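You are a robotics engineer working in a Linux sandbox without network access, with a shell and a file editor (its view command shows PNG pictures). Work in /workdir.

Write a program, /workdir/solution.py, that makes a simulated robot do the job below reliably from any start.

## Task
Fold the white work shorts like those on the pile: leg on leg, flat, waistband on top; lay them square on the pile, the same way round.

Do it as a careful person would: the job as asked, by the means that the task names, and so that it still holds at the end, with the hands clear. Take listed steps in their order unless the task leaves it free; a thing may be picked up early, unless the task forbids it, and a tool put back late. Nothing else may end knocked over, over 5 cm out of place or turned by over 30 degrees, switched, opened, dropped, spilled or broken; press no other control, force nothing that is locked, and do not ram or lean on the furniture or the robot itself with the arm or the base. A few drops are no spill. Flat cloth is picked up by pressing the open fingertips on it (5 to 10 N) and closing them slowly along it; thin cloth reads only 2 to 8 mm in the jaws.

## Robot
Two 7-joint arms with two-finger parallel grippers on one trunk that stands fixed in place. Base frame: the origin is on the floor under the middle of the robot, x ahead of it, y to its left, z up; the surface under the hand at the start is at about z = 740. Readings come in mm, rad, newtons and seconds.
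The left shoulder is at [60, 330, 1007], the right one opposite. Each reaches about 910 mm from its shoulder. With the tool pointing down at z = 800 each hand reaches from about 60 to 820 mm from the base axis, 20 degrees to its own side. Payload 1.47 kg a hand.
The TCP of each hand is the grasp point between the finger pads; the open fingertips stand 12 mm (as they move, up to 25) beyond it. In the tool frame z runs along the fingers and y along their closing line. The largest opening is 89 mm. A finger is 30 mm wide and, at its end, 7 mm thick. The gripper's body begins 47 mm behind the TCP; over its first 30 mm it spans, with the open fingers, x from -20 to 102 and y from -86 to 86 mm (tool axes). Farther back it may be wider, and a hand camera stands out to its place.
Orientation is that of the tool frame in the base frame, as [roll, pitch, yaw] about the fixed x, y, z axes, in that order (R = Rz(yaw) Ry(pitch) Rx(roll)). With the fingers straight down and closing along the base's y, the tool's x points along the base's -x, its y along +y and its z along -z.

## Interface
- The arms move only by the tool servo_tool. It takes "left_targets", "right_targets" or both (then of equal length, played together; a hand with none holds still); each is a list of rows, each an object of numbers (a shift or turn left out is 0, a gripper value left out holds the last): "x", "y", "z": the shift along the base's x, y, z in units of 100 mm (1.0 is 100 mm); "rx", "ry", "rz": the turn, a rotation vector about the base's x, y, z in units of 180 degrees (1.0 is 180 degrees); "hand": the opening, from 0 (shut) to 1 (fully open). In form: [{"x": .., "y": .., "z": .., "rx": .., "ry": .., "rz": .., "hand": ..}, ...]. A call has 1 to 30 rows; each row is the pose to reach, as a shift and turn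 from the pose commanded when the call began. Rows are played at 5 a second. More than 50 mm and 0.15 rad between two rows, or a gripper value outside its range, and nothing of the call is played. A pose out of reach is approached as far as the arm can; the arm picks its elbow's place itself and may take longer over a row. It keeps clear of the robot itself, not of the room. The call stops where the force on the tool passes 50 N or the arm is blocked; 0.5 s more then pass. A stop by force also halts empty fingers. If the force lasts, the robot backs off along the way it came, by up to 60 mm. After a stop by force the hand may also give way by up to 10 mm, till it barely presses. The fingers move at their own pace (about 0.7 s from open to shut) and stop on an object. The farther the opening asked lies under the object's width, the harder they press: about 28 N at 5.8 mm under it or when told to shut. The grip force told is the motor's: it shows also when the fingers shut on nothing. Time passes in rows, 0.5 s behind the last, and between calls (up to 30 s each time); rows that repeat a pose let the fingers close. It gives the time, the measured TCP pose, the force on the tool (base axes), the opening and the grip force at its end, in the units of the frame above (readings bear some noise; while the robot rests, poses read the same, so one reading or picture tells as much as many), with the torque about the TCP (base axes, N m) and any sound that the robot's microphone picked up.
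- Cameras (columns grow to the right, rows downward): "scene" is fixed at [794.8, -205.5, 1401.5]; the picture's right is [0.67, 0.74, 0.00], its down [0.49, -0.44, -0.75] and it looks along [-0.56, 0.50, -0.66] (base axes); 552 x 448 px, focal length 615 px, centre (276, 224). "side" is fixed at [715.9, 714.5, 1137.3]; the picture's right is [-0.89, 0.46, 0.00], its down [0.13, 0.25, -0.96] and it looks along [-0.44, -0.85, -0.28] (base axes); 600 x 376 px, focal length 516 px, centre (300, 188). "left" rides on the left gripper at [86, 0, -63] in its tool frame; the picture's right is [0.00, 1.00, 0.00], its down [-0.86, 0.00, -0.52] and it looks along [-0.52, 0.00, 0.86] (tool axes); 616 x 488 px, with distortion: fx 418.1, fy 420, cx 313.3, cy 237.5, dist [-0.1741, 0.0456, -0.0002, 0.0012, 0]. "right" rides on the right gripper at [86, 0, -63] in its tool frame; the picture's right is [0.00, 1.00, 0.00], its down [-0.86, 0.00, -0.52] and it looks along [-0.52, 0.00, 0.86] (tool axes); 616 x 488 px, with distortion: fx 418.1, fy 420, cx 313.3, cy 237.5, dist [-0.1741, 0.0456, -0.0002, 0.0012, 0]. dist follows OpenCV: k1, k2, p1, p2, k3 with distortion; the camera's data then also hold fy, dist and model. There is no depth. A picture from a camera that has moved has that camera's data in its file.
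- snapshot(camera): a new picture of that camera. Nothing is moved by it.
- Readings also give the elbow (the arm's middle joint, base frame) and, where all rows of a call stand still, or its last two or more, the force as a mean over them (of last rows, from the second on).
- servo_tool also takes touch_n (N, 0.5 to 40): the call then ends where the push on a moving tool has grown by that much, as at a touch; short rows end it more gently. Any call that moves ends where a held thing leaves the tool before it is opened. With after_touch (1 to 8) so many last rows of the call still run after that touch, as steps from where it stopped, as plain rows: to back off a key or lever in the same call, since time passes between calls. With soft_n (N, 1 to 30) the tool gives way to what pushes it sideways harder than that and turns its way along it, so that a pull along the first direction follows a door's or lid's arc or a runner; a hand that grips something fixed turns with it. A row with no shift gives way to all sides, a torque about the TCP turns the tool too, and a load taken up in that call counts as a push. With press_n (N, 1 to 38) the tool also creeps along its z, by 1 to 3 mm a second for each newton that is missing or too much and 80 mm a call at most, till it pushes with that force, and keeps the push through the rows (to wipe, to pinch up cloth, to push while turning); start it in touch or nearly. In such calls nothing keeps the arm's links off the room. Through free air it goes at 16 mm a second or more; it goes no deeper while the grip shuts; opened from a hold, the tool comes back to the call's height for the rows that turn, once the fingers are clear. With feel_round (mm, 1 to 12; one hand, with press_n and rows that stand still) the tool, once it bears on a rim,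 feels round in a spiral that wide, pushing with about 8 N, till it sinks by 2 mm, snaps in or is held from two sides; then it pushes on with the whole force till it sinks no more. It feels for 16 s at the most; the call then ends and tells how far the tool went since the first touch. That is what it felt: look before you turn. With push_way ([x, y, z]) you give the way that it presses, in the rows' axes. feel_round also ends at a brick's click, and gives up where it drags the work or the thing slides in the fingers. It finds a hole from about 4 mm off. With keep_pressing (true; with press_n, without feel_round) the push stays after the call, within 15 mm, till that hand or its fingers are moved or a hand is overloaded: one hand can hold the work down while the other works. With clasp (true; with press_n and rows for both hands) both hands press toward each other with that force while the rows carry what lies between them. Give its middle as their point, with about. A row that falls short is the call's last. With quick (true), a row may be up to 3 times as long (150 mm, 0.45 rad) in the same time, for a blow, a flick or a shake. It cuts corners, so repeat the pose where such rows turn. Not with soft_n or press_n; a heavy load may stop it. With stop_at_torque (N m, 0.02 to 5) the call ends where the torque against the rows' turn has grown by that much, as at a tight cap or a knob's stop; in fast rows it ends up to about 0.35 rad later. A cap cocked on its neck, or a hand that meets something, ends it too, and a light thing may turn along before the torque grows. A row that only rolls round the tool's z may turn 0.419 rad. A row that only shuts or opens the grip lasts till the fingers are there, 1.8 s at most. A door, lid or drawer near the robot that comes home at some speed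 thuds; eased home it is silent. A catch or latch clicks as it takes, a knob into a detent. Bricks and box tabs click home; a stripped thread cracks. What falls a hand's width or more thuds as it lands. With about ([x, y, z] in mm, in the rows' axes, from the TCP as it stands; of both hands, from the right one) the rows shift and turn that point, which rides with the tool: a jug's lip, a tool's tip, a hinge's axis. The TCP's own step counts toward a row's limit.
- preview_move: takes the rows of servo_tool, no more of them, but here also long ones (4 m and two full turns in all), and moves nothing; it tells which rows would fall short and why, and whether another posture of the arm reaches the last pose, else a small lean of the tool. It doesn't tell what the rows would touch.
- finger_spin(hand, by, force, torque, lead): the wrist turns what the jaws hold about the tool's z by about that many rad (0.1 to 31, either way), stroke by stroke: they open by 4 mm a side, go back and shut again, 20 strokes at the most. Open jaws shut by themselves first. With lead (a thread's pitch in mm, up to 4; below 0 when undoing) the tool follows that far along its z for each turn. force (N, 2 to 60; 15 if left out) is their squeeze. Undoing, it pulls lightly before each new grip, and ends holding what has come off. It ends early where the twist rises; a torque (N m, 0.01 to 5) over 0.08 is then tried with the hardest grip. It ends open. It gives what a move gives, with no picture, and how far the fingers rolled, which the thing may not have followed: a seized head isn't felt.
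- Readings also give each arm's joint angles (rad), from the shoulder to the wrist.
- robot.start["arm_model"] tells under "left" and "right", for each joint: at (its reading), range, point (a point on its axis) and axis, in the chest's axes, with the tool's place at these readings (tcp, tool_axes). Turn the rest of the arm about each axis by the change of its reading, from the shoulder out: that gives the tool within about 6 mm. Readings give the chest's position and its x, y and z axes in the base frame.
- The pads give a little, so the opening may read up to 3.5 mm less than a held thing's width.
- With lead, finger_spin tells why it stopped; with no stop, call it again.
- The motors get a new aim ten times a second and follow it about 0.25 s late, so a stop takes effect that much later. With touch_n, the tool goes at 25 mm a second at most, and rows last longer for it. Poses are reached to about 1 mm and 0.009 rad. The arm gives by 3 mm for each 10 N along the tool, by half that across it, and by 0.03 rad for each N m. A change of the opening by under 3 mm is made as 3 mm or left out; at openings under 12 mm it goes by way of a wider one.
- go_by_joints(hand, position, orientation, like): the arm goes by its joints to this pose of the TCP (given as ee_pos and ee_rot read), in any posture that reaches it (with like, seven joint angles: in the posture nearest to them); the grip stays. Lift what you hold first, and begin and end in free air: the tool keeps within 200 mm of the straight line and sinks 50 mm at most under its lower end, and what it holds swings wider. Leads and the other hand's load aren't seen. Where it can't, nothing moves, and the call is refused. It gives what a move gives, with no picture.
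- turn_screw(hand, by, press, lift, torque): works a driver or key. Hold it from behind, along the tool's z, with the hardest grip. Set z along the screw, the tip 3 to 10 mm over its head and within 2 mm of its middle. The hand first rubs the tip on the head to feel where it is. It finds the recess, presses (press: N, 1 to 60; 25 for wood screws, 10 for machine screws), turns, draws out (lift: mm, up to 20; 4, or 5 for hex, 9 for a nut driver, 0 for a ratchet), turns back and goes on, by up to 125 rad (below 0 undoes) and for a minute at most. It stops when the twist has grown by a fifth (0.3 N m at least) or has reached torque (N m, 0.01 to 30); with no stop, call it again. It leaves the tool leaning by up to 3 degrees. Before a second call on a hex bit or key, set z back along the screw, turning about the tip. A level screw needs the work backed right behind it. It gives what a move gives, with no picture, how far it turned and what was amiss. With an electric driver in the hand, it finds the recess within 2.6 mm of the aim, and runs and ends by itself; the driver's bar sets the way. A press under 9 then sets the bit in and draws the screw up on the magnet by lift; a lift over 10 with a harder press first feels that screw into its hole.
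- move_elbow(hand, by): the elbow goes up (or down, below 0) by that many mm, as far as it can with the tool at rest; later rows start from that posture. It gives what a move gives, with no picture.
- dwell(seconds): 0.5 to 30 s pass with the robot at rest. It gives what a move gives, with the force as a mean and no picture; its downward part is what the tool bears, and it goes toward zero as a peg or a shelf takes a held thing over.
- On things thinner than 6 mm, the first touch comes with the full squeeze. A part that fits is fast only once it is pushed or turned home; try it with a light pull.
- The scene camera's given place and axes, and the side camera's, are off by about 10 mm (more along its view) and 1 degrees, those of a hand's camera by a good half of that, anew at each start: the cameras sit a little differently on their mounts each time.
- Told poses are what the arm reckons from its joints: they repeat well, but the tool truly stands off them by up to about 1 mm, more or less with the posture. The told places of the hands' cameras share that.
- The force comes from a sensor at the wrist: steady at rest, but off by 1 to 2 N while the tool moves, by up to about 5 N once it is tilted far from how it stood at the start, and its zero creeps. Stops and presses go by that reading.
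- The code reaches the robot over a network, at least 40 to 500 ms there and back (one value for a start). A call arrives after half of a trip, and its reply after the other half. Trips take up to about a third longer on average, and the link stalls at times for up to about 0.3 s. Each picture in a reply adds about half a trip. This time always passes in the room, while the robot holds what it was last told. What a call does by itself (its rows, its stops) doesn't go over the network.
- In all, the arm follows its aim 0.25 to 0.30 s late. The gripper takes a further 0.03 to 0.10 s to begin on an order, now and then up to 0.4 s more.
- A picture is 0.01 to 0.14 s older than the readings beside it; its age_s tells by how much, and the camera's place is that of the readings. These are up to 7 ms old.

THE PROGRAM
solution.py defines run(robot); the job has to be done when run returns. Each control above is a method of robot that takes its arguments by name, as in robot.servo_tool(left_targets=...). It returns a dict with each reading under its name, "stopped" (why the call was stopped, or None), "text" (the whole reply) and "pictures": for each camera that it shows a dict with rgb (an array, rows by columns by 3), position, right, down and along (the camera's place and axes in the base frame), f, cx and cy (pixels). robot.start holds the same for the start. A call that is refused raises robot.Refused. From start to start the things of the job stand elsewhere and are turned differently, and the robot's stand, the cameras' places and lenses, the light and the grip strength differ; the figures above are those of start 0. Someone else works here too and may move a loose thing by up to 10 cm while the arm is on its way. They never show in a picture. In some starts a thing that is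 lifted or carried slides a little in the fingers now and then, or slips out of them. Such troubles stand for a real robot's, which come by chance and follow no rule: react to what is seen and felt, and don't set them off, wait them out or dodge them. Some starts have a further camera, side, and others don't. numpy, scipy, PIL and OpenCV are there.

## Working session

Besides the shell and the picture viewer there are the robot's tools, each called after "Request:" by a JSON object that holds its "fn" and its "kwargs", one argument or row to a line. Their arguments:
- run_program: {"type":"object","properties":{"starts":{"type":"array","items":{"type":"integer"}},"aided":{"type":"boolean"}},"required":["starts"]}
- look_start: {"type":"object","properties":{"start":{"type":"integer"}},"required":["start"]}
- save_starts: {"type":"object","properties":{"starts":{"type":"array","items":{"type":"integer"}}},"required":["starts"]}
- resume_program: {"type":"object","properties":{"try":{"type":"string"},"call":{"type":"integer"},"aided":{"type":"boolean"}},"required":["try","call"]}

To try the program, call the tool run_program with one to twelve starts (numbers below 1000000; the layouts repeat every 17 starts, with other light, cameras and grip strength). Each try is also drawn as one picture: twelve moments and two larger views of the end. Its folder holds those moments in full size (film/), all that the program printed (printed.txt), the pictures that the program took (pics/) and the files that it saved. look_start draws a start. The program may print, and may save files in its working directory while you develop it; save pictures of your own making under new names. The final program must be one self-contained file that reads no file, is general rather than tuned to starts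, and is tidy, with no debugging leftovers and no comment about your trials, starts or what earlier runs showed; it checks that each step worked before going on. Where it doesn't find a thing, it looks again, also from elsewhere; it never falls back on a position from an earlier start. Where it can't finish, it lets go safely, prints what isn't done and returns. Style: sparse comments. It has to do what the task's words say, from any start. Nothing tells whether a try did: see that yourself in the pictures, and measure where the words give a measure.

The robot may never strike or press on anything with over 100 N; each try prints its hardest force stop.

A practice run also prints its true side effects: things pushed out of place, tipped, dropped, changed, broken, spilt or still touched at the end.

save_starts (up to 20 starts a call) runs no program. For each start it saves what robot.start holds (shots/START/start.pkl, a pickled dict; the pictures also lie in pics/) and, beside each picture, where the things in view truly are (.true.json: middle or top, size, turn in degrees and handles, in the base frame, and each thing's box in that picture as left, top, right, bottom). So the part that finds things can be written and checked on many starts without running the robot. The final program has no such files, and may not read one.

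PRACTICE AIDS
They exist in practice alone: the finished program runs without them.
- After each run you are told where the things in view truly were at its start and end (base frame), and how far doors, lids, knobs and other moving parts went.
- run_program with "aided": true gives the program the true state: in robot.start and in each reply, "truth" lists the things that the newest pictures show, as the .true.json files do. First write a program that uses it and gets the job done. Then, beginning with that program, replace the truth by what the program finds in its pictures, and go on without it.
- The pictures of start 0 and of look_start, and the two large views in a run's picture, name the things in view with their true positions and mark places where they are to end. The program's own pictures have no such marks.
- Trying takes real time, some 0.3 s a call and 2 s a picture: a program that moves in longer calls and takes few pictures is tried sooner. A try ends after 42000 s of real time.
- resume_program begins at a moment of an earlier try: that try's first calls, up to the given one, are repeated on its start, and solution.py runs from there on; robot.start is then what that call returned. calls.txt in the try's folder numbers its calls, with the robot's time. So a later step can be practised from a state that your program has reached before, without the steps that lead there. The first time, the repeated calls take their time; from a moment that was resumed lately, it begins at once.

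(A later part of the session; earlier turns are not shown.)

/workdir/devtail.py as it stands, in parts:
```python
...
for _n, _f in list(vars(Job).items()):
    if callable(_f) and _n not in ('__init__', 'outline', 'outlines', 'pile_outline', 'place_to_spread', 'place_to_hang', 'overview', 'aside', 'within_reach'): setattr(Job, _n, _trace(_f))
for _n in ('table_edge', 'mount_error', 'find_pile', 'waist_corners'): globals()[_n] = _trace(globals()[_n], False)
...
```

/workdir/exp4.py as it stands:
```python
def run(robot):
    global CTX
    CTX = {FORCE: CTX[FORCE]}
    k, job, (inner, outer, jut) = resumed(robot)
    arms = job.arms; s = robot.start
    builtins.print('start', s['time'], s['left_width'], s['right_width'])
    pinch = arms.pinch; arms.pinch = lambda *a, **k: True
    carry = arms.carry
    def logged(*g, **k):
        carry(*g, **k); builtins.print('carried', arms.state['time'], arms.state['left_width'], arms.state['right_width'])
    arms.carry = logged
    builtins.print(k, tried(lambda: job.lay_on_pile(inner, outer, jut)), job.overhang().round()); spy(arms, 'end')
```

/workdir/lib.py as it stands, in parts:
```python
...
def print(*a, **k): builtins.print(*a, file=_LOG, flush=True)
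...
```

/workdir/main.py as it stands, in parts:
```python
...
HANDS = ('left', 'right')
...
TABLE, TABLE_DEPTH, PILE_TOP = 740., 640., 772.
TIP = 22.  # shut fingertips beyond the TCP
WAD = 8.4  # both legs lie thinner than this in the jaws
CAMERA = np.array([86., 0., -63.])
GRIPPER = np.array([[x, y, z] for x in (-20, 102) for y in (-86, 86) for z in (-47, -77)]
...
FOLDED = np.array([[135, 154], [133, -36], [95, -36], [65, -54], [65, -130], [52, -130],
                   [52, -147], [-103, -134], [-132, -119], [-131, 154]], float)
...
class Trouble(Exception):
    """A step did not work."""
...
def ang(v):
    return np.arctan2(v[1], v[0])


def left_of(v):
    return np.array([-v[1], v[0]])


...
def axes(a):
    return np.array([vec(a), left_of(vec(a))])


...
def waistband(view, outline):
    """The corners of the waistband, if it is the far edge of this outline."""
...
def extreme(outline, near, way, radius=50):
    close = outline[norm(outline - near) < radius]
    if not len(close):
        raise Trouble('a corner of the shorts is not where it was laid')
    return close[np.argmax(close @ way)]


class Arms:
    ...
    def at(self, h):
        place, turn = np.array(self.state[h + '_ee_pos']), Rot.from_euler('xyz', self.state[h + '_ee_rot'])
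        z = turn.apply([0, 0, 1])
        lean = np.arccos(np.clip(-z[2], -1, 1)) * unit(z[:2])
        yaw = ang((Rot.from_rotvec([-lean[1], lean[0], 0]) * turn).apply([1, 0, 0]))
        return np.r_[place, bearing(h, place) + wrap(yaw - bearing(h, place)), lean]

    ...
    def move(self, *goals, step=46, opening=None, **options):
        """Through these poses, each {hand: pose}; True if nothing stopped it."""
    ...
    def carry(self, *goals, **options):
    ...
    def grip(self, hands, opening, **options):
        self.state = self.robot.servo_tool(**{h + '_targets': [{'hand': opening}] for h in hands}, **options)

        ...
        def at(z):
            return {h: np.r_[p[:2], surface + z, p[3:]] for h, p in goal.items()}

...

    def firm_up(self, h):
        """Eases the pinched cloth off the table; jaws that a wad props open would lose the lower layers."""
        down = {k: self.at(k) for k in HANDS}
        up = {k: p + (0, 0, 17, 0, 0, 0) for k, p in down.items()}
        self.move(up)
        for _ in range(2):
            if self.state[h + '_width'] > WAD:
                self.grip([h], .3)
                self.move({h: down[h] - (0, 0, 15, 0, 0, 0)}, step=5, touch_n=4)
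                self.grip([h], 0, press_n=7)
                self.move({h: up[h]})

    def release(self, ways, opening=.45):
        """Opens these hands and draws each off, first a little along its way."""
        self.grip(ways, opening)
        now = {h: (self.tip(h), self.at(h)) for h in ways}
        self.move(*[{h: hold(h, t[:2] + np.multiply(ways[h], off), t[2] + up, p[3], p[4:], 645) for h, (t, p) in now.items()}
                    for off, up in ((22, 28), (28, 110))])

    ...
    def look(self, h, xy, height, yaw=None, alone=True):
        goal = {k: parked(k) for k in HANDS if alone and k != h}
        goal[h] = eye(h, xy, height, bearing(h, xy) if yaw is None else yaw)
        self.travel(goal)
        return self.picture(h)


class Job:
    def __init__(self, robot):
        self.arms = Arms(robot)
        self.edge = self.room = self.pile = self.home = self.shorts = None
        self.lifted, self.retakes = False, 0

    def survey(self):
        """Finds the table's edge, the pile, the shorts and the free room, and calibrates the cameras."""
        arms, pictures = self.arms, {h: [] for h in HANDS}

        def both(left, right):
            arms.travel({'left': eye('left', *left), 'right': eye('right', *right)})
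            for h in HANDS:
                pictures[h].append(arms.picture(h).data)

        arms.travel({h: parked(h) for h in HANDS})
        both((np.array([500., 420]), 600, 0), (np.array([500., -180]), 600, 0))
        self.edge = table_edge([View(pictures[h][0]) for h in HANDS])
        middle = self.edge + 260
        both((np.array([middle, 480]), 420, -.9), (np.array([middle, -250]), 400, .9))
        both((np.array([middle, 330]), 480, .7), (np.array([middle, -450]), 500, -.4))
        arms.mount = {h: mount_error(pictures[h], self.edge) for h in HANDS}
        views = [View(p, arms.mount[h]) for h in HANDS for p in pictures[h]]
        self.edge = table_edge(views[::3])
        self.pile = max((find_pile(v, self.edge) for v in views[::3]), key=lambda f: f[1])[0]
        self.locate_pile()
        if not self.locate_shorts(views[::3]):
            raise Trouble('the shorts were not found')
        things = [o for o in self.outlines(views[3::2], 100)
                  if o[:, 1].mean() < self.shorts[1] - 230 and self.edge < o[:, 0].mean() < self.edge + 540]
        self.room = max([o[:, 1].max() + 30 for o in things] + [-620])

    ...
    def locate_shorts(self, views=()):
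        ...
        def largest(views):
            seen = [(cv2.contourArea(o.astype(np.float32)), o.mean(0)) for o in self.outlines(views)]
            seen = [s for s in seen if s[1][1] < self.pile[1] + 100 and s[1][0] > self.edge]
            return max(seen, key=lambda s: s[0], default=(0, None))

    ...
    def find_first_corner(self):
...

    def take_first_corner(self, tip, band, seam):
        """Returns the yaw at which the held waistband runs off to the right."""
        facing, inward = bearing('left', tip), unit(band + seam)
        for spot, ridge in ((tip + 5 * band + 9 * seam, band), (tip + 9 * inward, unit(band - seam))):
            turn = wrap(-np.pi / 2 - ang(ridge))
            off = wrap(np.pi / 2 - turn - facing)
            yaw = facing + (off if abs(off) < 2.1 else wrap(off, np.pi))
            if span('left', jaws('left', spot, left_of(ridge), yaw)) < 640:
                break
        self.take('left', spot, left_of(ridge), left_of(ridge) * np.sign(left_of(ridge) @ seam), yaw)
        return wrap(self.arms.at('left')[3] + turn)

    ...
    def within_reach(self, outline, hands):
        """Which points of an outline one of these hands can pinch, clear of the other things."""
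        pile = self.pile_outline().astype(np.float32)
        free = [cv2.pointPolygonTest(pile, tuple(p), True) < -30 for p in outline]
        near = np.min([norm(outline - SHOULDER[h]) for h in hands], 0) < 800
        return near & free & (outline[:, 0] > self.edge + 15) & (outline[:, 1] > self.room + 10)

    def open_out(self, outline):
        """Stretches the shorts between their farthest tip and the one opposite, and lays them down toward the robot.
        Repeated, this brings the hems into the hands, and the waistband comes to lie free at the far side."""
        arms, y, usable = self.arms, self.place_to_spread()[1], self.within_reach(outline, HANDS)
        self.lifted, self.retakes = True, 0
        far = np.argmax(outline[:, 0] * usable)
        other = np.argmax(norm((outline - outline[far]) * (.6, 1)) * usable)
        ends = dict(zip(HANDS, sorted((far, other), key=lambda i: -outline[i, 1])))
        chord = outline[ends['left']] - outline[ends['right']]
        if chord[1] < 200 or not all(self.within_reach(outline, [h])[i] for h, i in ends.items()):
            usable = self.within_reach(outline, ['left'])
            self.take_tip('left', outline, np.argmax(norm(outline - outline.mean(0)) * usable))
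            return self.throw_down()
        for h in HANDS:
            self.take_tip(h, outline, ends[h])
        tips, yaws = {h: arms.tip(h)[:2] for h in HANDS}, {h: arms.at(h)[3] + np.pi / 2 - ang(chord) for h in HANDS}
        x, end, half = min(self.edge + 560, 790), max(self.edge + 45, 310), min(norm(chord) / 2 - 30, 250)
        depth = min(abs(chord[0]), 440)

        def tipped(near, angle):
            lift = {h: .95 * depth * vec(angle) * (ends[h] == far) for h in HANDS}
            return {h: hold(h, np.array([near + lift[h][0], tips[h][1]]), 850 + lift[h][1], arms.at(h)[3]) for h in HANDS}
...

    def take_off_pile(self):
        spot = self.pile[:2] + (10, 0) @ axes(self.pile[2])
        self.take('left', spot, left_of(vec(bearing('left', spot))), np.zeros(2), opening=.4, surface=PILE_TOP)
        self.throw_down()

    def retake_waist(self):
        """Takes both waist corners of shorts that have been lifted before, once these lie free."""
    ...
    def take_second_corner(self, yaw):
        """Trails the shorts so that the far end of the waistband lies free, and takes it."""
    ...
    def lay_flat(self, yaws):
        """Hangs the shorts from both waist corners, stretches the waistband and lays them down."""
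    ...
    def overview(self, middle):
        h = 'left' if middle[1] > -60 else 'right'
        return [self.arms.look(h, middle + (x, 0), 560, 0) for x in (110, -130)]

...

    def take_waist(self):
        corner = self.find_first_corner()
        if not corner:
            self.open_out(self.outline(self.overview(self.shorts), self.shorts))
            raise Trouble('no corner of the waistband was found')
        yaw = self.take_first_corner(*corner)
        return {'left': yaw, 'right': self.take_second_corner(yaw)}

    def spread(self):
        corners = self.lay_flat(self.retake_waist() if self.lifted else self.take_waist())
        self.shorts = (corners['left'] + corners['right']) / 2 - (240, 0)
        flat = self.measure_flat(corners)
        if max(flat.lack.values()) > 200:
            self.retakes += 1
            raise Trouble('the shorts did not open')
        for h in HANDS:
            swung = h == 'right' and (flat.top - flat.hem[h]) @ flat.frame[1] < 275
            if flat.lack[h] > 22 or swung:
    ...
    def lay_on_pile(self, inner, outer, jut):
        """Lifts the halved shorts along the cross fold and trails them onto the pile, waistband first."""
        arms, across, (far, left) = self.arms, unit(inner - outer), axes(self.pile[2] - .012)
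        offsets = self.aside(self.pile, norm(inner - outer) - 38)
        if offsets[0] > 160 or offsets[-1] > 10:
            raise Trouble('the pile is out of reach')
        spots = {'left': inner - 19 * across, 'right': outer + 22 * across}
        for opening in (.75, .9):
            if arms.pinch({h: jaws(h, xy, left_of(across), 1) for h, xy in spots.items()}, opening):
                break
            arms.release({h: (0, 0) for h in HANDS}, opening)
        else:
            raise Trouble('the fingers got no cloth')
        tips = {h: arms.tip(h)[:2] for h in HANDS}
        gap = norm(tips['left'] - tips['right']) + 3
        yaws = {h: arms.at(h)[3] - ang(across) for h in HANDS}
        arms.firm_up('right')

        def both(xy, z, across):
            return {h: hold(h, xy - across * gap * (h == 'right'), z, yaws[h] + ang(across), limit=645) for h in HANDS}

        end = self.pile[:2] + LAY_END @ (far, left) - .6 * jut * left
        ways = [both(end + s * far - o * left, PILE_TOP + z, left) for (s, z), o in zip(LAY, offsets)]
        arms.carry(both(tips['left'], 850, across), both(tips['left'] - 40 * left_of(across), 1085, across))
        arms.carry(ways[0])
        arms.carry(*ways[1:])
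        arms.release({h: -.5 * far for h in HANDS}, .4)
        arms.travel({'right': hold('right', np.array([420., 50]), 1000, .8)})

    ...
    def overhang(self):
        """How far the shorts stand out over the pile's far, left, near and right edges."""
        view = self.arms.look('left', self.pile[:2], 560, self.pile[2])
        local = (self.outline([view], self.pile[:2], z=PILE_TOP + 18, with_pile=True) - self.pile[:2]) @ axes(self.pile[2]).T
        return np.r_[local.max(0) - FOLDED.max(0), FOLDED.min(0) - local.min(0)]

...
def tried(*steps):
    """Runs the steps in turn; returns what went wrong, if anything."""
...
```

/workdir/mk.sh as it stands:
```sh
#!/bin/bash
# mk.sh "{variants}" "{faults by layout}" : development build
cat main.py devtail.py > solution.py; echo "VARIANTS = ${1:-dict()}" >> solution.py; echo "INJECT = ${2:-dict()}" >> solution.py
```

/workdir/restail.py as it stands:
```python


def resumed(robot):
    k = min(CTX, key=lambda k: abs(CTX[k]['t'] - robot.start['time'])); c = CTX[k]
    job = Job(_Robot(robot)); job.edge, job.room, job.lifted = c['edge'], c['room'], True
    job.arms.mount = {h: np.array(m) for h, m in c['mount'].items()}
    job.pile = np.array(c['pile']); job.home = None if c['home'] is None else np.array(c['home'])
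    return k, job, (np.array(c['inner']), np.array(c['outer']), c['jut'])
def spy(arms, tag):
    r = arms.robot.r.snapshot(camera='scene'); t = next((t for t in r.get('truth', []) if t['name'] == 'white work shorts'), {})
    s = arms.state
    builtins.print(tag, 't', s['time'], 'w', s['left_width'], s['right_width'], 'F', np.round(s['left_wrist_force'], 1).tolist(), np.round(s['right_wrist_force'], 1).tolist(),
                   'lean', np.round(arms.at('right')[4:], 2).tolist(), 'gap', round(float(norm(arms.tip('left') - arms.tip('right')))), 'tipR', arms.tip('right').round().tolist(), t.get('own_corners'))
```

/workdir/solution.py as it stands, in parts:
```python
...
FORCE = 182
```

```bash
cd /workdir && python3 - <<'E'
s=open('main.py').read()
def rep(a,b):
    global s
    assert s.count(a)==1,(s.count(a),a)
    s=s.replace(a,b)
rep('''        self.edge = self.room = self.pile = self.home = self.shorts = None
        self.lifted, self.retakes = False, 0
''','''        self.edge = self.pile = self.home = self.shorts = None
        self.room, self.lifted, self.laid, self.retakes = -620, False, False, 0
''')
rep("for o in things] + [-620])","for o in things] + [self.room])")
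rep("if s[1][1] < self.pile[1] + 100 and s[1][0] > self.edge]","if self.room < s[1][1] < self.pile[1] + 100 and s[1][0] > self.edge]")
rep("def take_first_corner(self, tip, band, seam):","def take_first_corner(self, tip, band, seam, **options):")
rep("left_of(ridge) * np.sign(left_of(ridge) @ seam), yaw)","left_of(ridge) * np.sign(left_of(ridge) @ seam), yaw, **options)")
rep('''            usable = self.within_reach(outline, ['left'])
''','''            usable = self.within_reach(outline, ['left'])
            if not usable.any():
                raise Trouble('the shorts are out of reach')
''')
rep('''    def take_off_pile(self):
''','''    def on_pile(self):
        """Outline of the pile with what lies on it, in the pile's axes."""
        view = self.arms.look('left', self.pile[:2], 560, self.pile[2])
        outline = self.outline([view], self.pile[:2], z=PILE_TOP + 18, with_pile=True)
        return (outline - self.pile[:2]) @ axes(self.pile[2]).T

    def take_laid_corner(self):
        """Takes shorts that were laid badly by the upper corner of their waistband."""
        self.laid, frame = False, axes(self.pile[2])
        tip = self.pile[:2] + extreme(self.on_pile(), FOLDED[1], (1, -1), 35) @ frame
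        return self.take_first_corner(tip, frame[1], -frame[0], opening=.4, surface=PILE_TOP)

    def take_off_pile(self):
''')
rep('''    def take_waist(self):
        corner = self.find_first_corner()
        if not corner:
            self.open_out(self.outline(self.overview(self.shorts), self.shorts))
            raise Trouble('no corner of the waistband was found')
        yaw = self.take_first_corner(*corner)
        return {'left': yaw, 'right': self.take_second_corner(yaw)}

    def spread(self):
        corners = self.lay_flat(self.retake_waist() if self.lifted else self.take_waist())
''','''    def take_waist(self):
        """Gets a corner of the waistband into each hand; returns the yaws at which it runs straight between them."""
        if self.laid:
            yaw = self.take_laid_corner()
        elif self.lifted:
            return self.retake_waist()
        else:
            corner = self.find_first_corner()
            if not corner:
                self.open_out(self.outline(self.overview(self.shorts), self.shorts))
                raise Trouble('no corner of the waistband was found')
            yaw = self.take_first_corner(*corner)
        return {'left': yaw, 'right': self.take_second_corner(yaw)}

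    def spread(self):
        corners = self.lay_flat(self.take_waist())
''')
rep('''        arms.carry(*ways[1:])
''','''        arms.carry(*ways[1:])
        self.laid = True
''')
rep('''        view = self.arms.look('left', self.pile[:2], 560, self.pile[2])
        local = (self.outline([view], self.pile[:2], z=PILE_TOP + 18, with_pile=True) - self.pile[:2]) @ axes(self.pile[2]).T
''','''        local = self.on_pile()
''')
open('main.py','w').write(s)
E
sed -i "s/'aside', 'within_reach')/'aside', 'within_reach', 'on_pile')/" devtail.py
cat > exp5.py <<'E'
def run(robot):
    global CTX
    CTX = {FORCE: CTX[FORCE]}
    k, job, _ = resumed(robot); job.laid = True
    builtins.print(tried(job.let_go, job.put_pile_back))
    for _ in range(2):
        trouble = tried(job.fold); builtins.print('fold', trouble, job.arms.state['time'])
        builtins.print(tried(job.let_go, job.put_pile_back))
        if not trouble: break
E
./mk.sh; cat ctx.txt restail.py exp5.py >> solution.py; echo "FORCE = 182" >> solution.py; echo "SPY = ('trail',); LIMIT = 4800" >> solution.py; python3 -m py_compile solution.py && python3 -m pyflakes main.py; sed -n 130,140p runs/017_start182/calls.txt
```

```text
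130 287.8 s servo_tool
131 289.4 s servo_tool
132 292.4 s go_by_joints
133 294.5 s go_by_joints
134 296.9 s servo_tool
135 297.4 s snapshot
136 299.6 s go_by_joints
137 301.3 s servo_tool
138 304.0 s go_by_joints
139 305.6 s servo_tool
140 306.0 s snapshot
python3.13: No module named pyflakes
```

Request:
{"fn": "resume_program", "kwargs": {
  "try": "017_start182",
  "call": 135,
  "aided": true
}}

```text
start 182: the program ran to its end; ended at 501 s after 84 calls; force stops 0; side effects: none; picture: runs/023_start182/film.png
truly, at the start (base frame, mm): white work shorts middle [488.0, 178.0, 773.0], its own corners (two of the hem, then the upper outer ends) [[443.0, 197.0, 741.0], [427.0, 81.0, 741.0], [532.0, 47.0, 745.0], [585.0, 188.0, 743.0]], the middle of its top edge [495.0, 99.0, 741.0], 19% lying open; folded white work shorts middle [482.0, 509.0, 764.0], turned -87.0 degrees; roller rest middle [395.0, -420.0, 758.0], turned -90.0 degrees; folded white work shorts middle [474.0, 508.0, 748.0], turned -90.0 degrees; roll spindle middle [490.0, -427.0, 772.0], turned -90.0 degrees
truly, at the end (base frame, mm): white work shorts middle [434.0, 119.0, 751.0], its own corners (two of the hem, then the upper outer ends) [[669.0, 249.0, 757.0], [309.0, -229.0, 748.0], [517.0, 126.0, 741.0], [282.0, 337.0, 755.0]], the middle of its top edge [375.0, 261.0, 742.0], 54% lying open; press roller middle [370.0, -420.0, 772.0], turned -90.0 degrees; guide rod middle [430.0, -420.0, 772.0], turned -90.0 degrees; ribbed paste roller middle [300.0, -420.0, 772.0], turned -90.0 degrees; roll spindle middle [490.0, -427.0, 772.0], turned -90.0 degrees; roller rest middle [395.0, -420.0, 758.0], turned -90.0 degrees; folded white work shorts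 middle [482.0, 509.0, 764.0], turned -87.0 degrees; folded white work shorts middle [474.0, 508.0, 748.0], turned -90.0 degrees; paster frame middle [425.0, -670.0, 791.0], turned -90.0 degrees
None
fold the second corner of the waistband was not found 411.5
None
fold the waistband did not come free 492.5
None
```

```bash
cd /workdir && cut -c1-330 runs/023_start182/log.txt | sed 's/ e\[.*//' ; ls runs/023_start182/pics | grep png
```

```text
1 let_go go_by t 299.4 real 741 | l [370, 400, 1150] [-0.0, 0.5, -0.0] F1.4 w88.8
2 let_go servo t 301.0 real 746 | l [370, 400, 1150] [0.01, 0.5, 0.0] F1.2 w88.8
= let_go None
= put_pile_back None
3 take_waist/take_laid_corner go_by t 302.9 real 750 | l [421, 503, 1211] [0.05, 0.36, 0.02] F0.9 w88.8
4 take_waist/take_laid_corner servo t 304.5 real 753 | l [420, 503, 1210] [0.05, 0.36, 0.02] F0.9 w88.8
snap take_laid_corner ('left',) {'own_corners': [[521.0, 392.0, 773.0], [626.0, 538.0, 764.0], [612.0, 717.0, 741.0], [610.0, 471.0, 783.0]], 'neck': [610.0, 621.0, 811.0], 'lies_open': 0.39, 'top_z': 832.0, 'corners': [[366.0, 655.0, 790.0], [357.0, 386.0, 775.0], [609.0, 456.0, 778.0], [635.0, 739.0, 765.0]], 'pile': []}
6 take_first_corner/take go_by t 308.2 real 764 | l [595, 462, 924] [-1.53, -0.0, 0.0] F0.3 w88.8
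7 take_first_corner/take servo t 309.9 real 768 | l [596, 462, 924] [-1.52, -0.0, 0.0] F0.4 w36.1
8 take_first_corner/take servo t 311.6 real 773 | l [594, 462, 832] [-1.52, -0.0, 0.0] F0.5 w36.1
9 take_first_corner/take servo t 314.5 real 802 | l [596, 462, 799] [-1.52, -0.0, -0.01] F1.9 w36.1
10 take_first_corner/take servo t 316.5 real 850 | l [596, 462, 799] [-1.52, 0.0, -0.0] F7.1 w2.8
= take None
= take_first_corner 1.57
= take_laid_corner 1.57
11 take_second_corner/trail servo t 318.3 real 890 | l [596, 462, 888] [-1.52, -0.0, 0.0] F0.5 w2.8
12 take_second_corner/trail servo t 325.7 real 1026 | l [480, 100, 1142] [0.64, 0.0, 0.01] F1.6 w2.8
snap spy_trail ('scene',) {'own_corners': [[448.0, -7.0, 749.0], [259.0, -233.0, 746.0], [448.0, 122.0, 785.0], [472.0, 94.0, 1136.0]], 'neck': [437.0, 136.0, 960.0]}
13 take_second_corner/trail servo t 330.5 real 1108 | l [593, 371, 880] [0.64, -0.24, -0.44] F0.4 w2.8
snap spy_trail ('scene',) {'own_corners': [[474.0, -1.0, 748.0], [272.0, -192.0, 751.0], [501.0, 128.0, 741.0], [584.0, 363.0, 880.0]], 'neck': [455.0, 312.0, 754.0]}
= trail None
14 take_waist/take_second_corner go_by t 334.6 real 1189 | r [553, 36, 1100] [0.63, 0.29, 0.21] F0.6 w88.8
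15 take_waist/take_second_corner servo t 337.0 real 1233 | r [552, 38, 1101] [0.64, 0.29, 0.21] F0.3 w88.8
snap take_second_corner ('right',) {'own_corners': [[474.0, -1.0, 748.0], [272.0, -192.0, 751.0], [501.0, 128.0, 741.0], [585.0, 364.0, 880.0]], 'neck': [455.0, 312.0, 754.0], 'lies_open': 0.48, 'top_z': 884.0, 'corners': [[272.0, -192.0, 751.0], [530.0, -125.0, 742.0], [592.0, 368.0, 874.0], [463.0, 322.0, 770.0]], 'pile': [([4
= waist_corners [[0.27, [531.39, -124.45], [-0.29, 0.96], [-0.9, -0.44]]]
17 take_waist/take_second_corner go_by t 340.6 real 1298 | r [370, -450, 1150] [0.0, 0.5, 0.0] F0.4 w88.8
18 take_waist/take_second_corner servo t 342.2 real 1330 | r [371, -449, 1150] [-0.0, 0.5, -0.0] F0.1 w88.8
19 take_second_corner/trail move_ t 343.7 real 1354 | l [593, 371, 880] [0.64, -0.24, -0.44] F0.6 w2.8
   ! left hand out of reach, approached as far as the arm can: row 1
20 take_second_corner/trail servo t 351.7 real 1464 | l [551, 102, 1121] [1.13, 0.0, -0.01] F1.1 w2.8
snap spy_trail ('scene',) {'own_corners': [[436.0, -9.0, 745.0], [260.0, -177.0, 741.0], [509.0, 108.0, 768.0], [546.0, 92.0, 1116.0]], 'neck': [519.0, 134.0, 941.0]}
21 take_second_corner/trail servo t 355.5 real 1534 | l [592, 372, 879] [1.12, -0.23, -0.44] F0.4 w2.8
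snap spy_trail ('scene',) {'own_corners': [[445.0, -4.0, 748.0], [265.0, -176.0, 752.0], [515.0, 124.0, 741.0], [587.0, 361.0, 879.0]], 'neck': [476.0, 313.0, 747.0]}
= trail None
22 take_waist/take_second_corner go_by t 358.7 real 1590 | r [552, 39, 1100] [0.64, 0.29, 0.21] F0.8 w88.8
23 take_waist/take_second_corner servo t 360.2 real 1614 | r [554, 36, 1101] [0.64, 0.29, 0.22] F0.5 w88.8
snap take_second_corner ('right',) {'own_corners': [[445.0, -4.0, 748.0], [265.0, -176.0, 752.0], [515.0, 124.0, 741.0], [587.0, 360.0, 879.0]], 'neck': [476.0, 313.0, 747.0], 'lies_open': 0.46, 'top_z': 884.0, 'corners': [[265.0, -176.0, 752.0], [525.0, -129.0, 742.0], [590.0, 368.0, 873.0], [480.0, 324.0, 763.0]], 'pile': [([4
= waist_corners [[0.16, [527.58, -129.78], [-0.23, 0.97], [-0.93, -0.36]]]
25 take_waist/take_second_corner go_by t 364.5 real 1693 | r [370, -450, 1150] [0.01, 0.5, -0.0] F0.2 w88.8
26 take_waist/take_second_corner servo t 366.2 real 1724 | r [370, -450, 1150] [-0.01, 0.5, 0.0] F0.3 w88.8
27 take_second_corner/trail servo t 373.4 real 1858 | l [552, 101, 1122] [0.27, 0.01, -0.0] F1.7 w2.8
snap spy_trail ('scene',) {'own_corners': [[430.0, -12.0, 742.0], [287.0, -122.0, 741.0], [512.0, 108.0, 767.0], [541.0, 98.0, 1116.0]], 'neck': [518.0, 147.0, 938.0]}
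28 take_second_corner/trail servo t 377.2 real 1922 | l [592, 373, 880] [0.27, -0.24, -0.44] F0.6 w2.8
snap spy_trail ('scene',) {'own_corners': [[440.0, -7.0, 741.0], [309.0, -115.0, 741.0], [518.0, 123.0, 741.0], [581.0, 368.0, 879.0]], 'neck': [486.0, 313.0, 744.0]}
= trail None
29 take_waist/take_second_corner go_by t 380.5 real 1979 | r [553, 39, 1101] [0.64, 0.29, 0.21] F0.4 w88.8
30 take_waist/take_second_corner servo t 382.1 real 2003 | r [553, 35, 1101] [0.65, 0.29, 0.22] F0.7 w88.8
snap take_second_corner ('right',) {'own_corners': [[440.0, -7.0, 741.0], [309.0, -115.0, 741.0], [518.0, 123.0, 741.0], [581.0, 368.0, 879.0]], 'neck': [486.0, 313.0, 744.0], 'lies_open': 0.46, 'top_z': 882.0, 'corners': [[243.0, -83.0, 748.0], [514.0, -130.0, 742.0], [590.0, 369.0, 874.0], [554.0, 363.0, 859.0]], 'pile': [([48
= waist_corners [[0.28, [515.73, -129.49], [-0.15, 0.99], [-0.95, -0.31]]]
32 take_waist/take_second_corner go_by t 385.8 real 2063 | r [370, -450, 1150] [-0.0, 0.5, -0.0] F0.7 w88.8
33 take_waist/take_second_corner servo t 387.4 real 2089 | r [371, -450, 1150] [-0.0, 0.49, 0.0] F0.3 w88.8
34 take_second_corner/trail servo t 395.3 real 2197 | l [551, 102, 1122] [0.87, -0.0, -0.0] F1.4 w2.8
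snap spy_trail ('scene',) {'own_corners': [[431.0, -19.0, 742.0], [285.0, -154.0, 741.0], [514.0, 92.0, 769.0], [545.0, 93.0, 1117.0]], 'neck': [525.0, 133.0, 939.0]}
35 take_second_corner/trail servo t 399.7 real 2262 | l [593, 372, 880] [0.87, -0.24, -0.43] F0.5 w2.8
snap spy_trail ('scene',) {'own_corners': [[439.0, -15.0, 742.0], [287.0, -150.0, 741.0], [521.0, 109.0, 741.0], [587.0, 362.0, 879.0]], 'neck': [494.0, 301.0, 742.0]}
= trail None
36 take_waist/take_second_corner go_by t 403.7 real 2324 | r [552, 36, 1102] [0.64, 0.29, 0.21] F0.4 w88.8
37 take_waist/take_second_corner servo t 406.1 real 2359 | r [552, 37, 1100] [0.65, 0.29, 0.22] F0.8 w88.8
snap take_second_corner ('right',) {'own_corners': [[439.0, -15.0, 742.0], [287.0, -150.0, 741.0], [521.0, 109.0, 741.0], [586.0, 362.0, 879.0]], 'neck': [493.0, 301.0, 742.0], 'lies_open': 0.44, 'top_z': 883.0, 'corners': [[273.0, -165.0, 755.0], [517.0, -133.0, 742.0], [592.0, 368.0, 873.0], [551.0, 349.0, 844.0]], 'pile': [([
= waist_corners [[0.24, [519.02, -132.79], [-0.15, 0.99], [-0.96, -0.29]]]
39 take_waist/take_second_corner go_by t 409.8 real 2416 | r [370, -450, 1150] [0.0, 0.5, 0.0] F0.6 w88.8
40 take_waist/take_second_corner servo t 411.5 real 2443 | r [370, -450, 1150] [-0.01, 0.49, -0.0] F0.5 w88.8
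= TROUBLE take_second_corner the second corner of the waistband was not found
= TROUBLE take_waist the second corner of the waistband was not found
= TROUBLE spread the second corner of the waistband was not found
= TROUBLE fold the second corner of the waistband was not found
41 let_go servo t 413.1 real 2465 | r [370, -450, 1150] [0.0, 0.5, 0.0] F0.3 w88.8
42 throw_down/trail servo t 420.1 real 2558 | l [540, 110, 1042] [0.3, 0.0, -0.0] F0.8 w2.8
snap spy_trail ('scene',) {'own_corners': [[443.0, -64.0, 741.0], [272.0, -164.0, 741.0], [512.0, 75.0, 741.0], [531.0, 106.0, 1037.0]], 'neck': [507.0, 152.0, 858.0]}
43 throw_down/trail servo t 423.6 real 2603 | l [710, 301, 802] [0.3, -0.0, 0.0] F0.5 w2.8
snap spy_trail ('scene',) {'own_corners': [[484.0, -34.0, 742.0], [297.0, -166.0, 741.0], [540.0, 108.0, 741.0], [701.0, 298.0, 797.0]], 'neck': [516.0, 290.0, 757.0]}
= trail None
44 let_go/throw_down servo t 425.9 real 2629 | l [710, 302, 802] [0.3, -0.0, 0.0] F0.7 w40.0
45 let_go/throw_down servo t 427.5 real 2632 | l [729, 322, 912] [0.3, -0.0, 0.0] F0.5 w40.0
= throw_down None
46 let_go go_by t 431.4 real 2639 | l [370, 399, 1150] [0.0, 0.5, 0.0] F1.3 w40.0
47 let_go servo t 433.0 real 2643 | l [370, 400, 1150] [0.0, 0.5, 0.0] F1.3 w88.8
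= let_go None
= put_pile_back None
48 retake_waist/locate_shorts go_by t 436.1 real 2649 | l [415, 101, 1250] [0.0, 0.36, 0.0] F1.1 w88.8
49 retake_waist/locate_shorts servo t 437.7 real 2651 | l [416, 100, 1251] [0.0, 0.36, -0.0] F1.1 w88.8
snap locate_shorts ('left',) {'own_corners': [[483.0, -34.0, 742.0], [297.0, -166.0, 741.0], [539.0, 108.0, 741.0], [700.0, 316.0, 756.0]], 'neck': [515.0, 289.0, 756.0], 'lies_open': 0.47, 'top_z': 785.0, 'corners': [[255.0, -119.0, 748.0], [369.0, -173.0, 750.0], [711.0, 310.0, 745.0], [525.0, 291.0, 757.0]], 'pile': []}
= locate_shorts True
51 take_waist/retake_waist go_by t 441.0 real 2660 | l [527, 65, 1212] [0.0, 0.36, -0.0] F0.8 w88.8
52 take_waist/retake_waist servo t 443.4 real 2664 | l [528, 66, 1210] [0.0, 0.36, 0.01] F1.0 w88.8
snap retake_waist ('left',) {'own_corners': [[483.0, -34.0, 742.0], [297.0, -166.0, 741.0], [539.0, 108.0, 741.0], [700.0, 316.0, 756.0]], 'neck': [515.0, 289.0, 756.0], 'lies_open': 0.47, 'top_z': 785.0, 'corners': [[255.0, -119.0, 748.0], [369.0, -173.0, 750.0], [711.0, 310.0, 745.0], [525.0, 291.0, 757.0]], 'pile': []}
54 take_waist/retake_waist go_by t 446.6 real 2672 | l [287, 65, 1211] [-0.0, 0.36, 0.0] F1.1 w88.8
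55 take_waist/retake_waist servo t 448.2 real 2675 | l [287, 65, 1211] [0.0, 0.36, 0.01] F1.0 w88.8
snap retake_waist ('left',) {'own_corners': [[483.0, -34.0, 742.0], [297.0, -166.0, 741.0], [539.0, 108.0, 741.0], [700.0, 316.0, 756.0]], 'neck': [515.0, 289.0, 756.0], 'lies_open': 0.47, 'top_z': 785.0, 'corners': [[255.0, -119.0, 748.0], [369.0, -173.0, 750.0], [711.0, 310.0, 745.0], [525.0, 291.0, 757.0]], 'pile': []}
57 take_tip/take go_by t 453.2 real 2688 | l [704, 288, 892] [-1.6, -0.0, 0.0] F0.5 w88.8
58 take_tip/take servo t 454.9 real 2692 | l [704, 288, 892] [-1.6, -0.0, 0.0] F0.5 w48.7
59 take_tip/take servo t 457.3 real 2696 | l [704, 288, 801] [-1.6, -0.0, 0.0] F0.6 w48.7
60 take_tip/take servo t 460.3 real 2720 | l [704, 288, 766] [-1.6, -0.0, 0.0] F1.9 w48.7
61 take_tip/take servo t 462.3 real 2753 | l [704, 288, 767] [-1.6, -0.0, -0.0] F6.2 w4.5
= take None
= take_tip None
62 take_tip/take go_by t 464.9 real 2820 | r [286, -178, 891] [-0.44, -0.0, -0.0] F0.4 w88.8
63 take_tip/take servo t 466.6 real 2871 | r [286, -178, 892] [-0.44, 0.01, 0.0] F0.4 w48.7
64 take_tip/take servo t 468.2 real 2914 | r [286, -177, 801] [-0.44, -0.01, 0.0] F0.6 w48.7
65 take_tip/take servo t 471.1 real 2989 | r [287, -177, 767] [-0.44, 0.0, 0.0] F4.7 w49.3
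66 take_tip/take servo t 472.9 real 3038 | r [289, -177, 768] [-0.44, 0.0, -0.0] F5.5 w2.5
= take None
= take_tip None
67 retake_waist/open_out servo t 480.1 real 3173 | l [502, 307, 1280] [-0.87, 0.1, -0.0] F1.3 w4.5
68 retake_waist/open_out servo t 482.9 real 3217 | l [502, 331, 1282] [-0.87, 0.09, -0.0] F1.3 w4.5
69 retake_waist/open_out servo t 489.3 real 3333 | l [310, 324, 790] [-0.86, -0.0, 0.0] F0.6 w4.5
70 retake_waist/open_out servo t 490.8 real 3361 | l [310, 324, 790] [-0.86, -0.0, 0.0] F0.6 w40.3
71 retake_waist/open_out servo t 492.5 real 3378 | l [295, 352, 900] [-0.86, -0.0, 0.0] F0.6 w40.3
= open_out None
= TROUBLE retake_waist the waistband did not come free
= TROUBLE take_waist the waistband did not come free
= TROUBLE spread the waistband did not come free
= TROUBLE fold the waistband did not come free
72 let_go go_by t 495.2 real 3386 | r [370, -449, 1150] [-0.0, 0.5, -0.0] F0.4 w40.3
73 let_go go_by t 497.9 real 3392 | l [370, 400, 1149] [-0.0, 0.5, 0.0] F1.2 w40.3
74 let_go servo t 500.4 real 3397 | l [371, 399, 1150] [-0.0, 0.5, -0.0] F1.2 w88.8
= let_go None
= put_pile_back None
172_left.png
177_left.png
186_scene.png
188_scene.png
191_right.png
197_scene.png
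199_scene.png
202_right.png
206_scene.png
208_scene.png
211_right.png
215_scene.png
217_scene.png
220_right.png
225_scene.png
227_scene.png
234_left.png
237_left.png
241_left.png
```

```bash
cd /workdir && python3 - <<'E'
import cv2,numpy as np
d='runs/023_start182/pics/'
n=['177_left','186_scene','188_scene','191_right','202_right','211_right']
ims=[cv2.resize(cv2.imread(d+k+'.png'),(616,488)) for k in n]
for im,k in zip(ims,n): cv2.putText(im,k,(5,20),0,.7,(255,0,255),2)
cv2.imwrite('pics/s2.png',np.vstack([np.hstack(ims[:3]),np.hstack(ims[3:])]))
E
```

```text
(no output)
```

View /workdir/pics/s2.png

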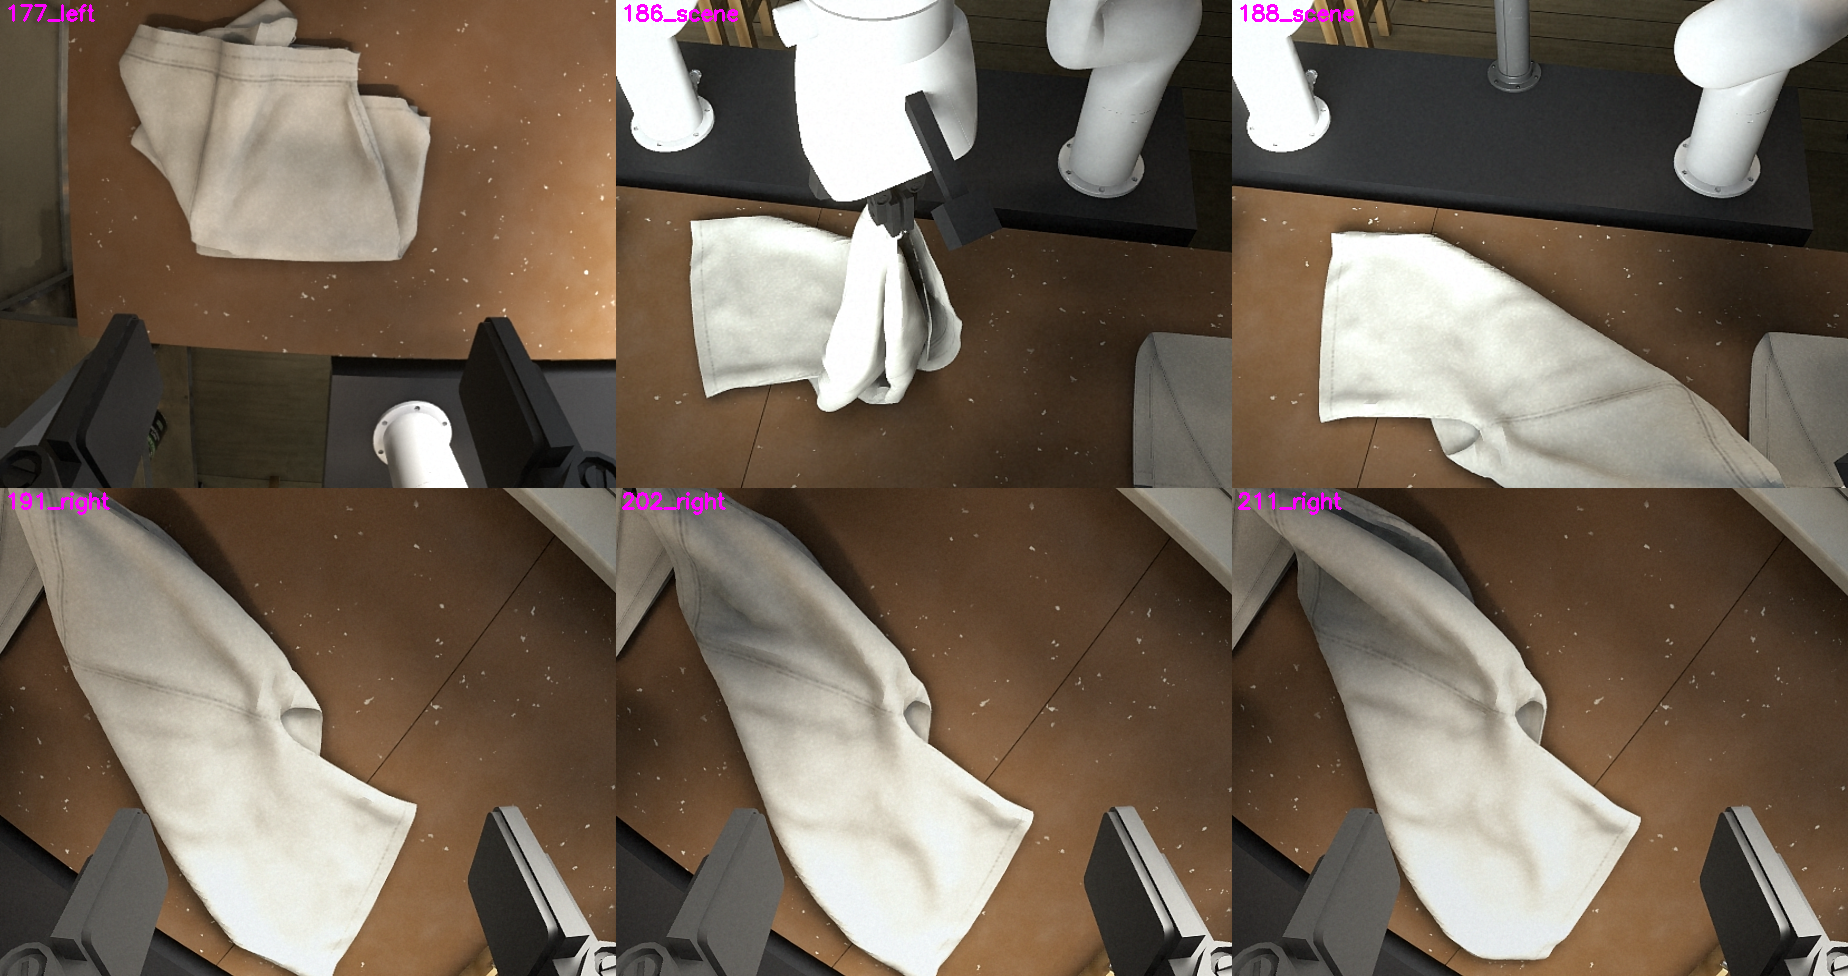

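```bash
cd /workdir && cp main.py main_018_laidcorner.py && cp main_017.py main.py && python3 - <<'E'
s=open('main.py').read()
def rep(a,b):
    global s
    assert s.count(a)==1,(s.count(a),a)
    s=s.replace(a,b)
rep('''    def release(self, ways, opening=.45):
''','''    def firm_up(self, h):
        """Eases the pinched cloth off the table; jaws that a wad props open would lose the lower layers."""
        down = {k: self.at(k) for k in HANDS}
        up = {k: p + (0, 0, 17, 0, 0, 0) for k, p in down.items()}
        self.move(up)
        for _ in range(3):
            if self.state[h + '_width'] > WAD:
                self.grip([h], .3)
                self.move({h: down[h] - (0, 0, 15, 0, 0, 0)}, step=5, touch_n=4)
                self.grip([h], 0, press_n=7)
                self.move({h: up[h]})

    def release(self, ways, opening=.45):
''')
rep('''TIP = 22.  # shut fingertips beyond the TCP
''','''TIP = 22.  # shut fingertips beyond the TCP
WAD = 8.4  # both legs lie thinner than this in the jaws
''')
rep('''        yaws = {h: arms.at(h)[3] - ang(across) for h in HANDS}

        def both(xy, z, across):''','''        yaws = {h: arms.at(h)[3] - ang(across) for h in HANDS}
        arms.firm_up('right')

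        def both(xy, z, across):''')
rep('''        self.edge = self.room = self.pile = self.home = self.shorts = None
        self.lifted, self.retakes = False, 0
''','''        self.edge = self.pile = self.home = self.shorts = None
        self.room, self.lifted, self.retakes = -620, False, 0
''')
rep("for o in things] + [-620])","for o in things] + [self.room])")
rep("if s[1][1] < self.pile[1] + 100 and s[1][0] > self.edge]","if self.room < s[1][1] < self.pile[1] + 100 and s[1][0] > self.edge]")
rep('''            usable = self.within_reach(outline, ['left'])
''','''            usable = self.within_reach(outline, ['left'])
            if not usable.any():
                raise Trouble('the shorts are out of reach')
''')
open('main.py','w').write(s)
E
diff main_017.py main.py
./mk.sh; cat ctx.txt restail.py exp4.py >> solution.py; echo "FORCE = 186" >> solution.py; python3 -m py_compile solution.py
```

```text
16a17
> WAD = 8.4  # both legs lie thinner than this in the jaws
418a420,431
>     def firm_up(self, h):
>         """Eases the pinched cloth off the table; jaws that a wad props open would lose the lower layers."""
>         down = {k: self.at(k) for k in HANDS}
>         up = {k: p + (0, 0, 17, 0, 0, 0) for k, p in down.items()}
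>         self.move(up)
>         for _ in range(3):
>             if self.state[h + '_width'] > WAD:
>                 self.grip([h], .3)
>                 self.move({h: down[h] - (0, 0, 15, 0, 0, 0)}, step=5, touch_n=4)
>                 self.grip([h], 0, press_n=7)
>                 self.move({h: up[h]})
> 
439,440c452,453
<         self.edge = self.room = self.pile = self.home = self.shorts = None
<         self.lifted, self.retakes = False, 0
---
>         self.edge = self.pile = self.home = self.shorts = None
>         self.room, self.lifted, self.retakes = -620, False, 0
466c479
<         self.room = max([o[:, 1].max() + 30 for o in things] + [-620])
---
>         self.room = max([o[:, 1].max() + 30 for o in things] + [self.room])
483c496
<             seen = [s for s in seen if s[1][1] < self.pile[1] + 100 and s[1][0] > self.edge]
---
>             seen = [s for s in seen if self.room < s[1][1] < self.pile[1] + 100 and s[1][0] > self.edge]
604a618,619
>             if not usable.any():
>                 raise Trouble('the shorts are out of reach')
863a879
>         arms.firm_up('right')
```

Request:
{"fn": "resume_program", "kwargs": {
  "try": "017_start186",
  "call": 109,
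  "aided": true
}}

```text
start 186: the program ran to its end; ended at 231 s after 17 calls; force stops 0; side effects: shorts pile was pushed out of place; picture: runs/024_start186/film.png
truly, at the start (base frame, mm): white work shorts middle [616.0, 178.0, 773.0], its own corners (two of the hem, then the upper outer ends) [[572.0, 199.0, 741.0], [548.0, 85.0, 741.0], [651.0, 44.0, 745.0], [713.0, 181.0, 743.0]], the middle of its top edge [618.0, 98.0, 741.0], 19% lying open; guide rod middle [530.0, -320.0, 772.0], turned -90.0 degrees; press roller middle [470.0, -320.0, 772.0], turned -90.0 degrees; roller rest middle [495.0, -320.0, 758.0], turned -90.0 degrees; ribbed paste roller middle [400.0, -320.0, 772.0], turned -90.0 degrees
truly, at the end (base frame, mm): white work shorts middle [527.0, 389.0, 783.0], its own corners (two of the hem, then the upper outer ends) [[641.0, 261.0, 772.0], [655.0, 258.0, 787.0], [676.0, 415.0, 786.0], [669.0, 398.0, 792.0]], the middle of its top edge [618.0, 562.0, 781.0], 30% lying open; ribbed paste roller middle [400.0, -320.0, 772.0], turned -90.0 degrees; press roller middle [470.0, -320.0, 772.0], turned -90.0 degrees; guide rod middle [530.0, -320.0, 772.0], turned -90.0 degrees; paster frame middle [525.0, -570.0, 791.0], turned -90.0 degrees; roller rest middle [495.0, -320.0, 758.0], turned -90.0 degrees; roll spindle middle [590.0, -327.0, 772.0], turned -90.0 degrees
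start 201.9 8.8 12.4
carried 210.6 5.6 8.4
carried 213.5 5.6 6.4
carried 216.8 6.0 6.4
186 None [11.  2. -3.  8.]
end t 230.7 w 88.4 88.8 F [-0.2, -0.6, 0.0] [-0.1, 0.3, 0.0] lean [0.5, -0.0] gap 819 tipR [381.0, -450.0, 1130.0] [[641.0, 261.0, 772.0], [655.0, 258.0, 787.0], [676.0, 415.0, 786.0], [669.0, 398.0, 792.0]]
```

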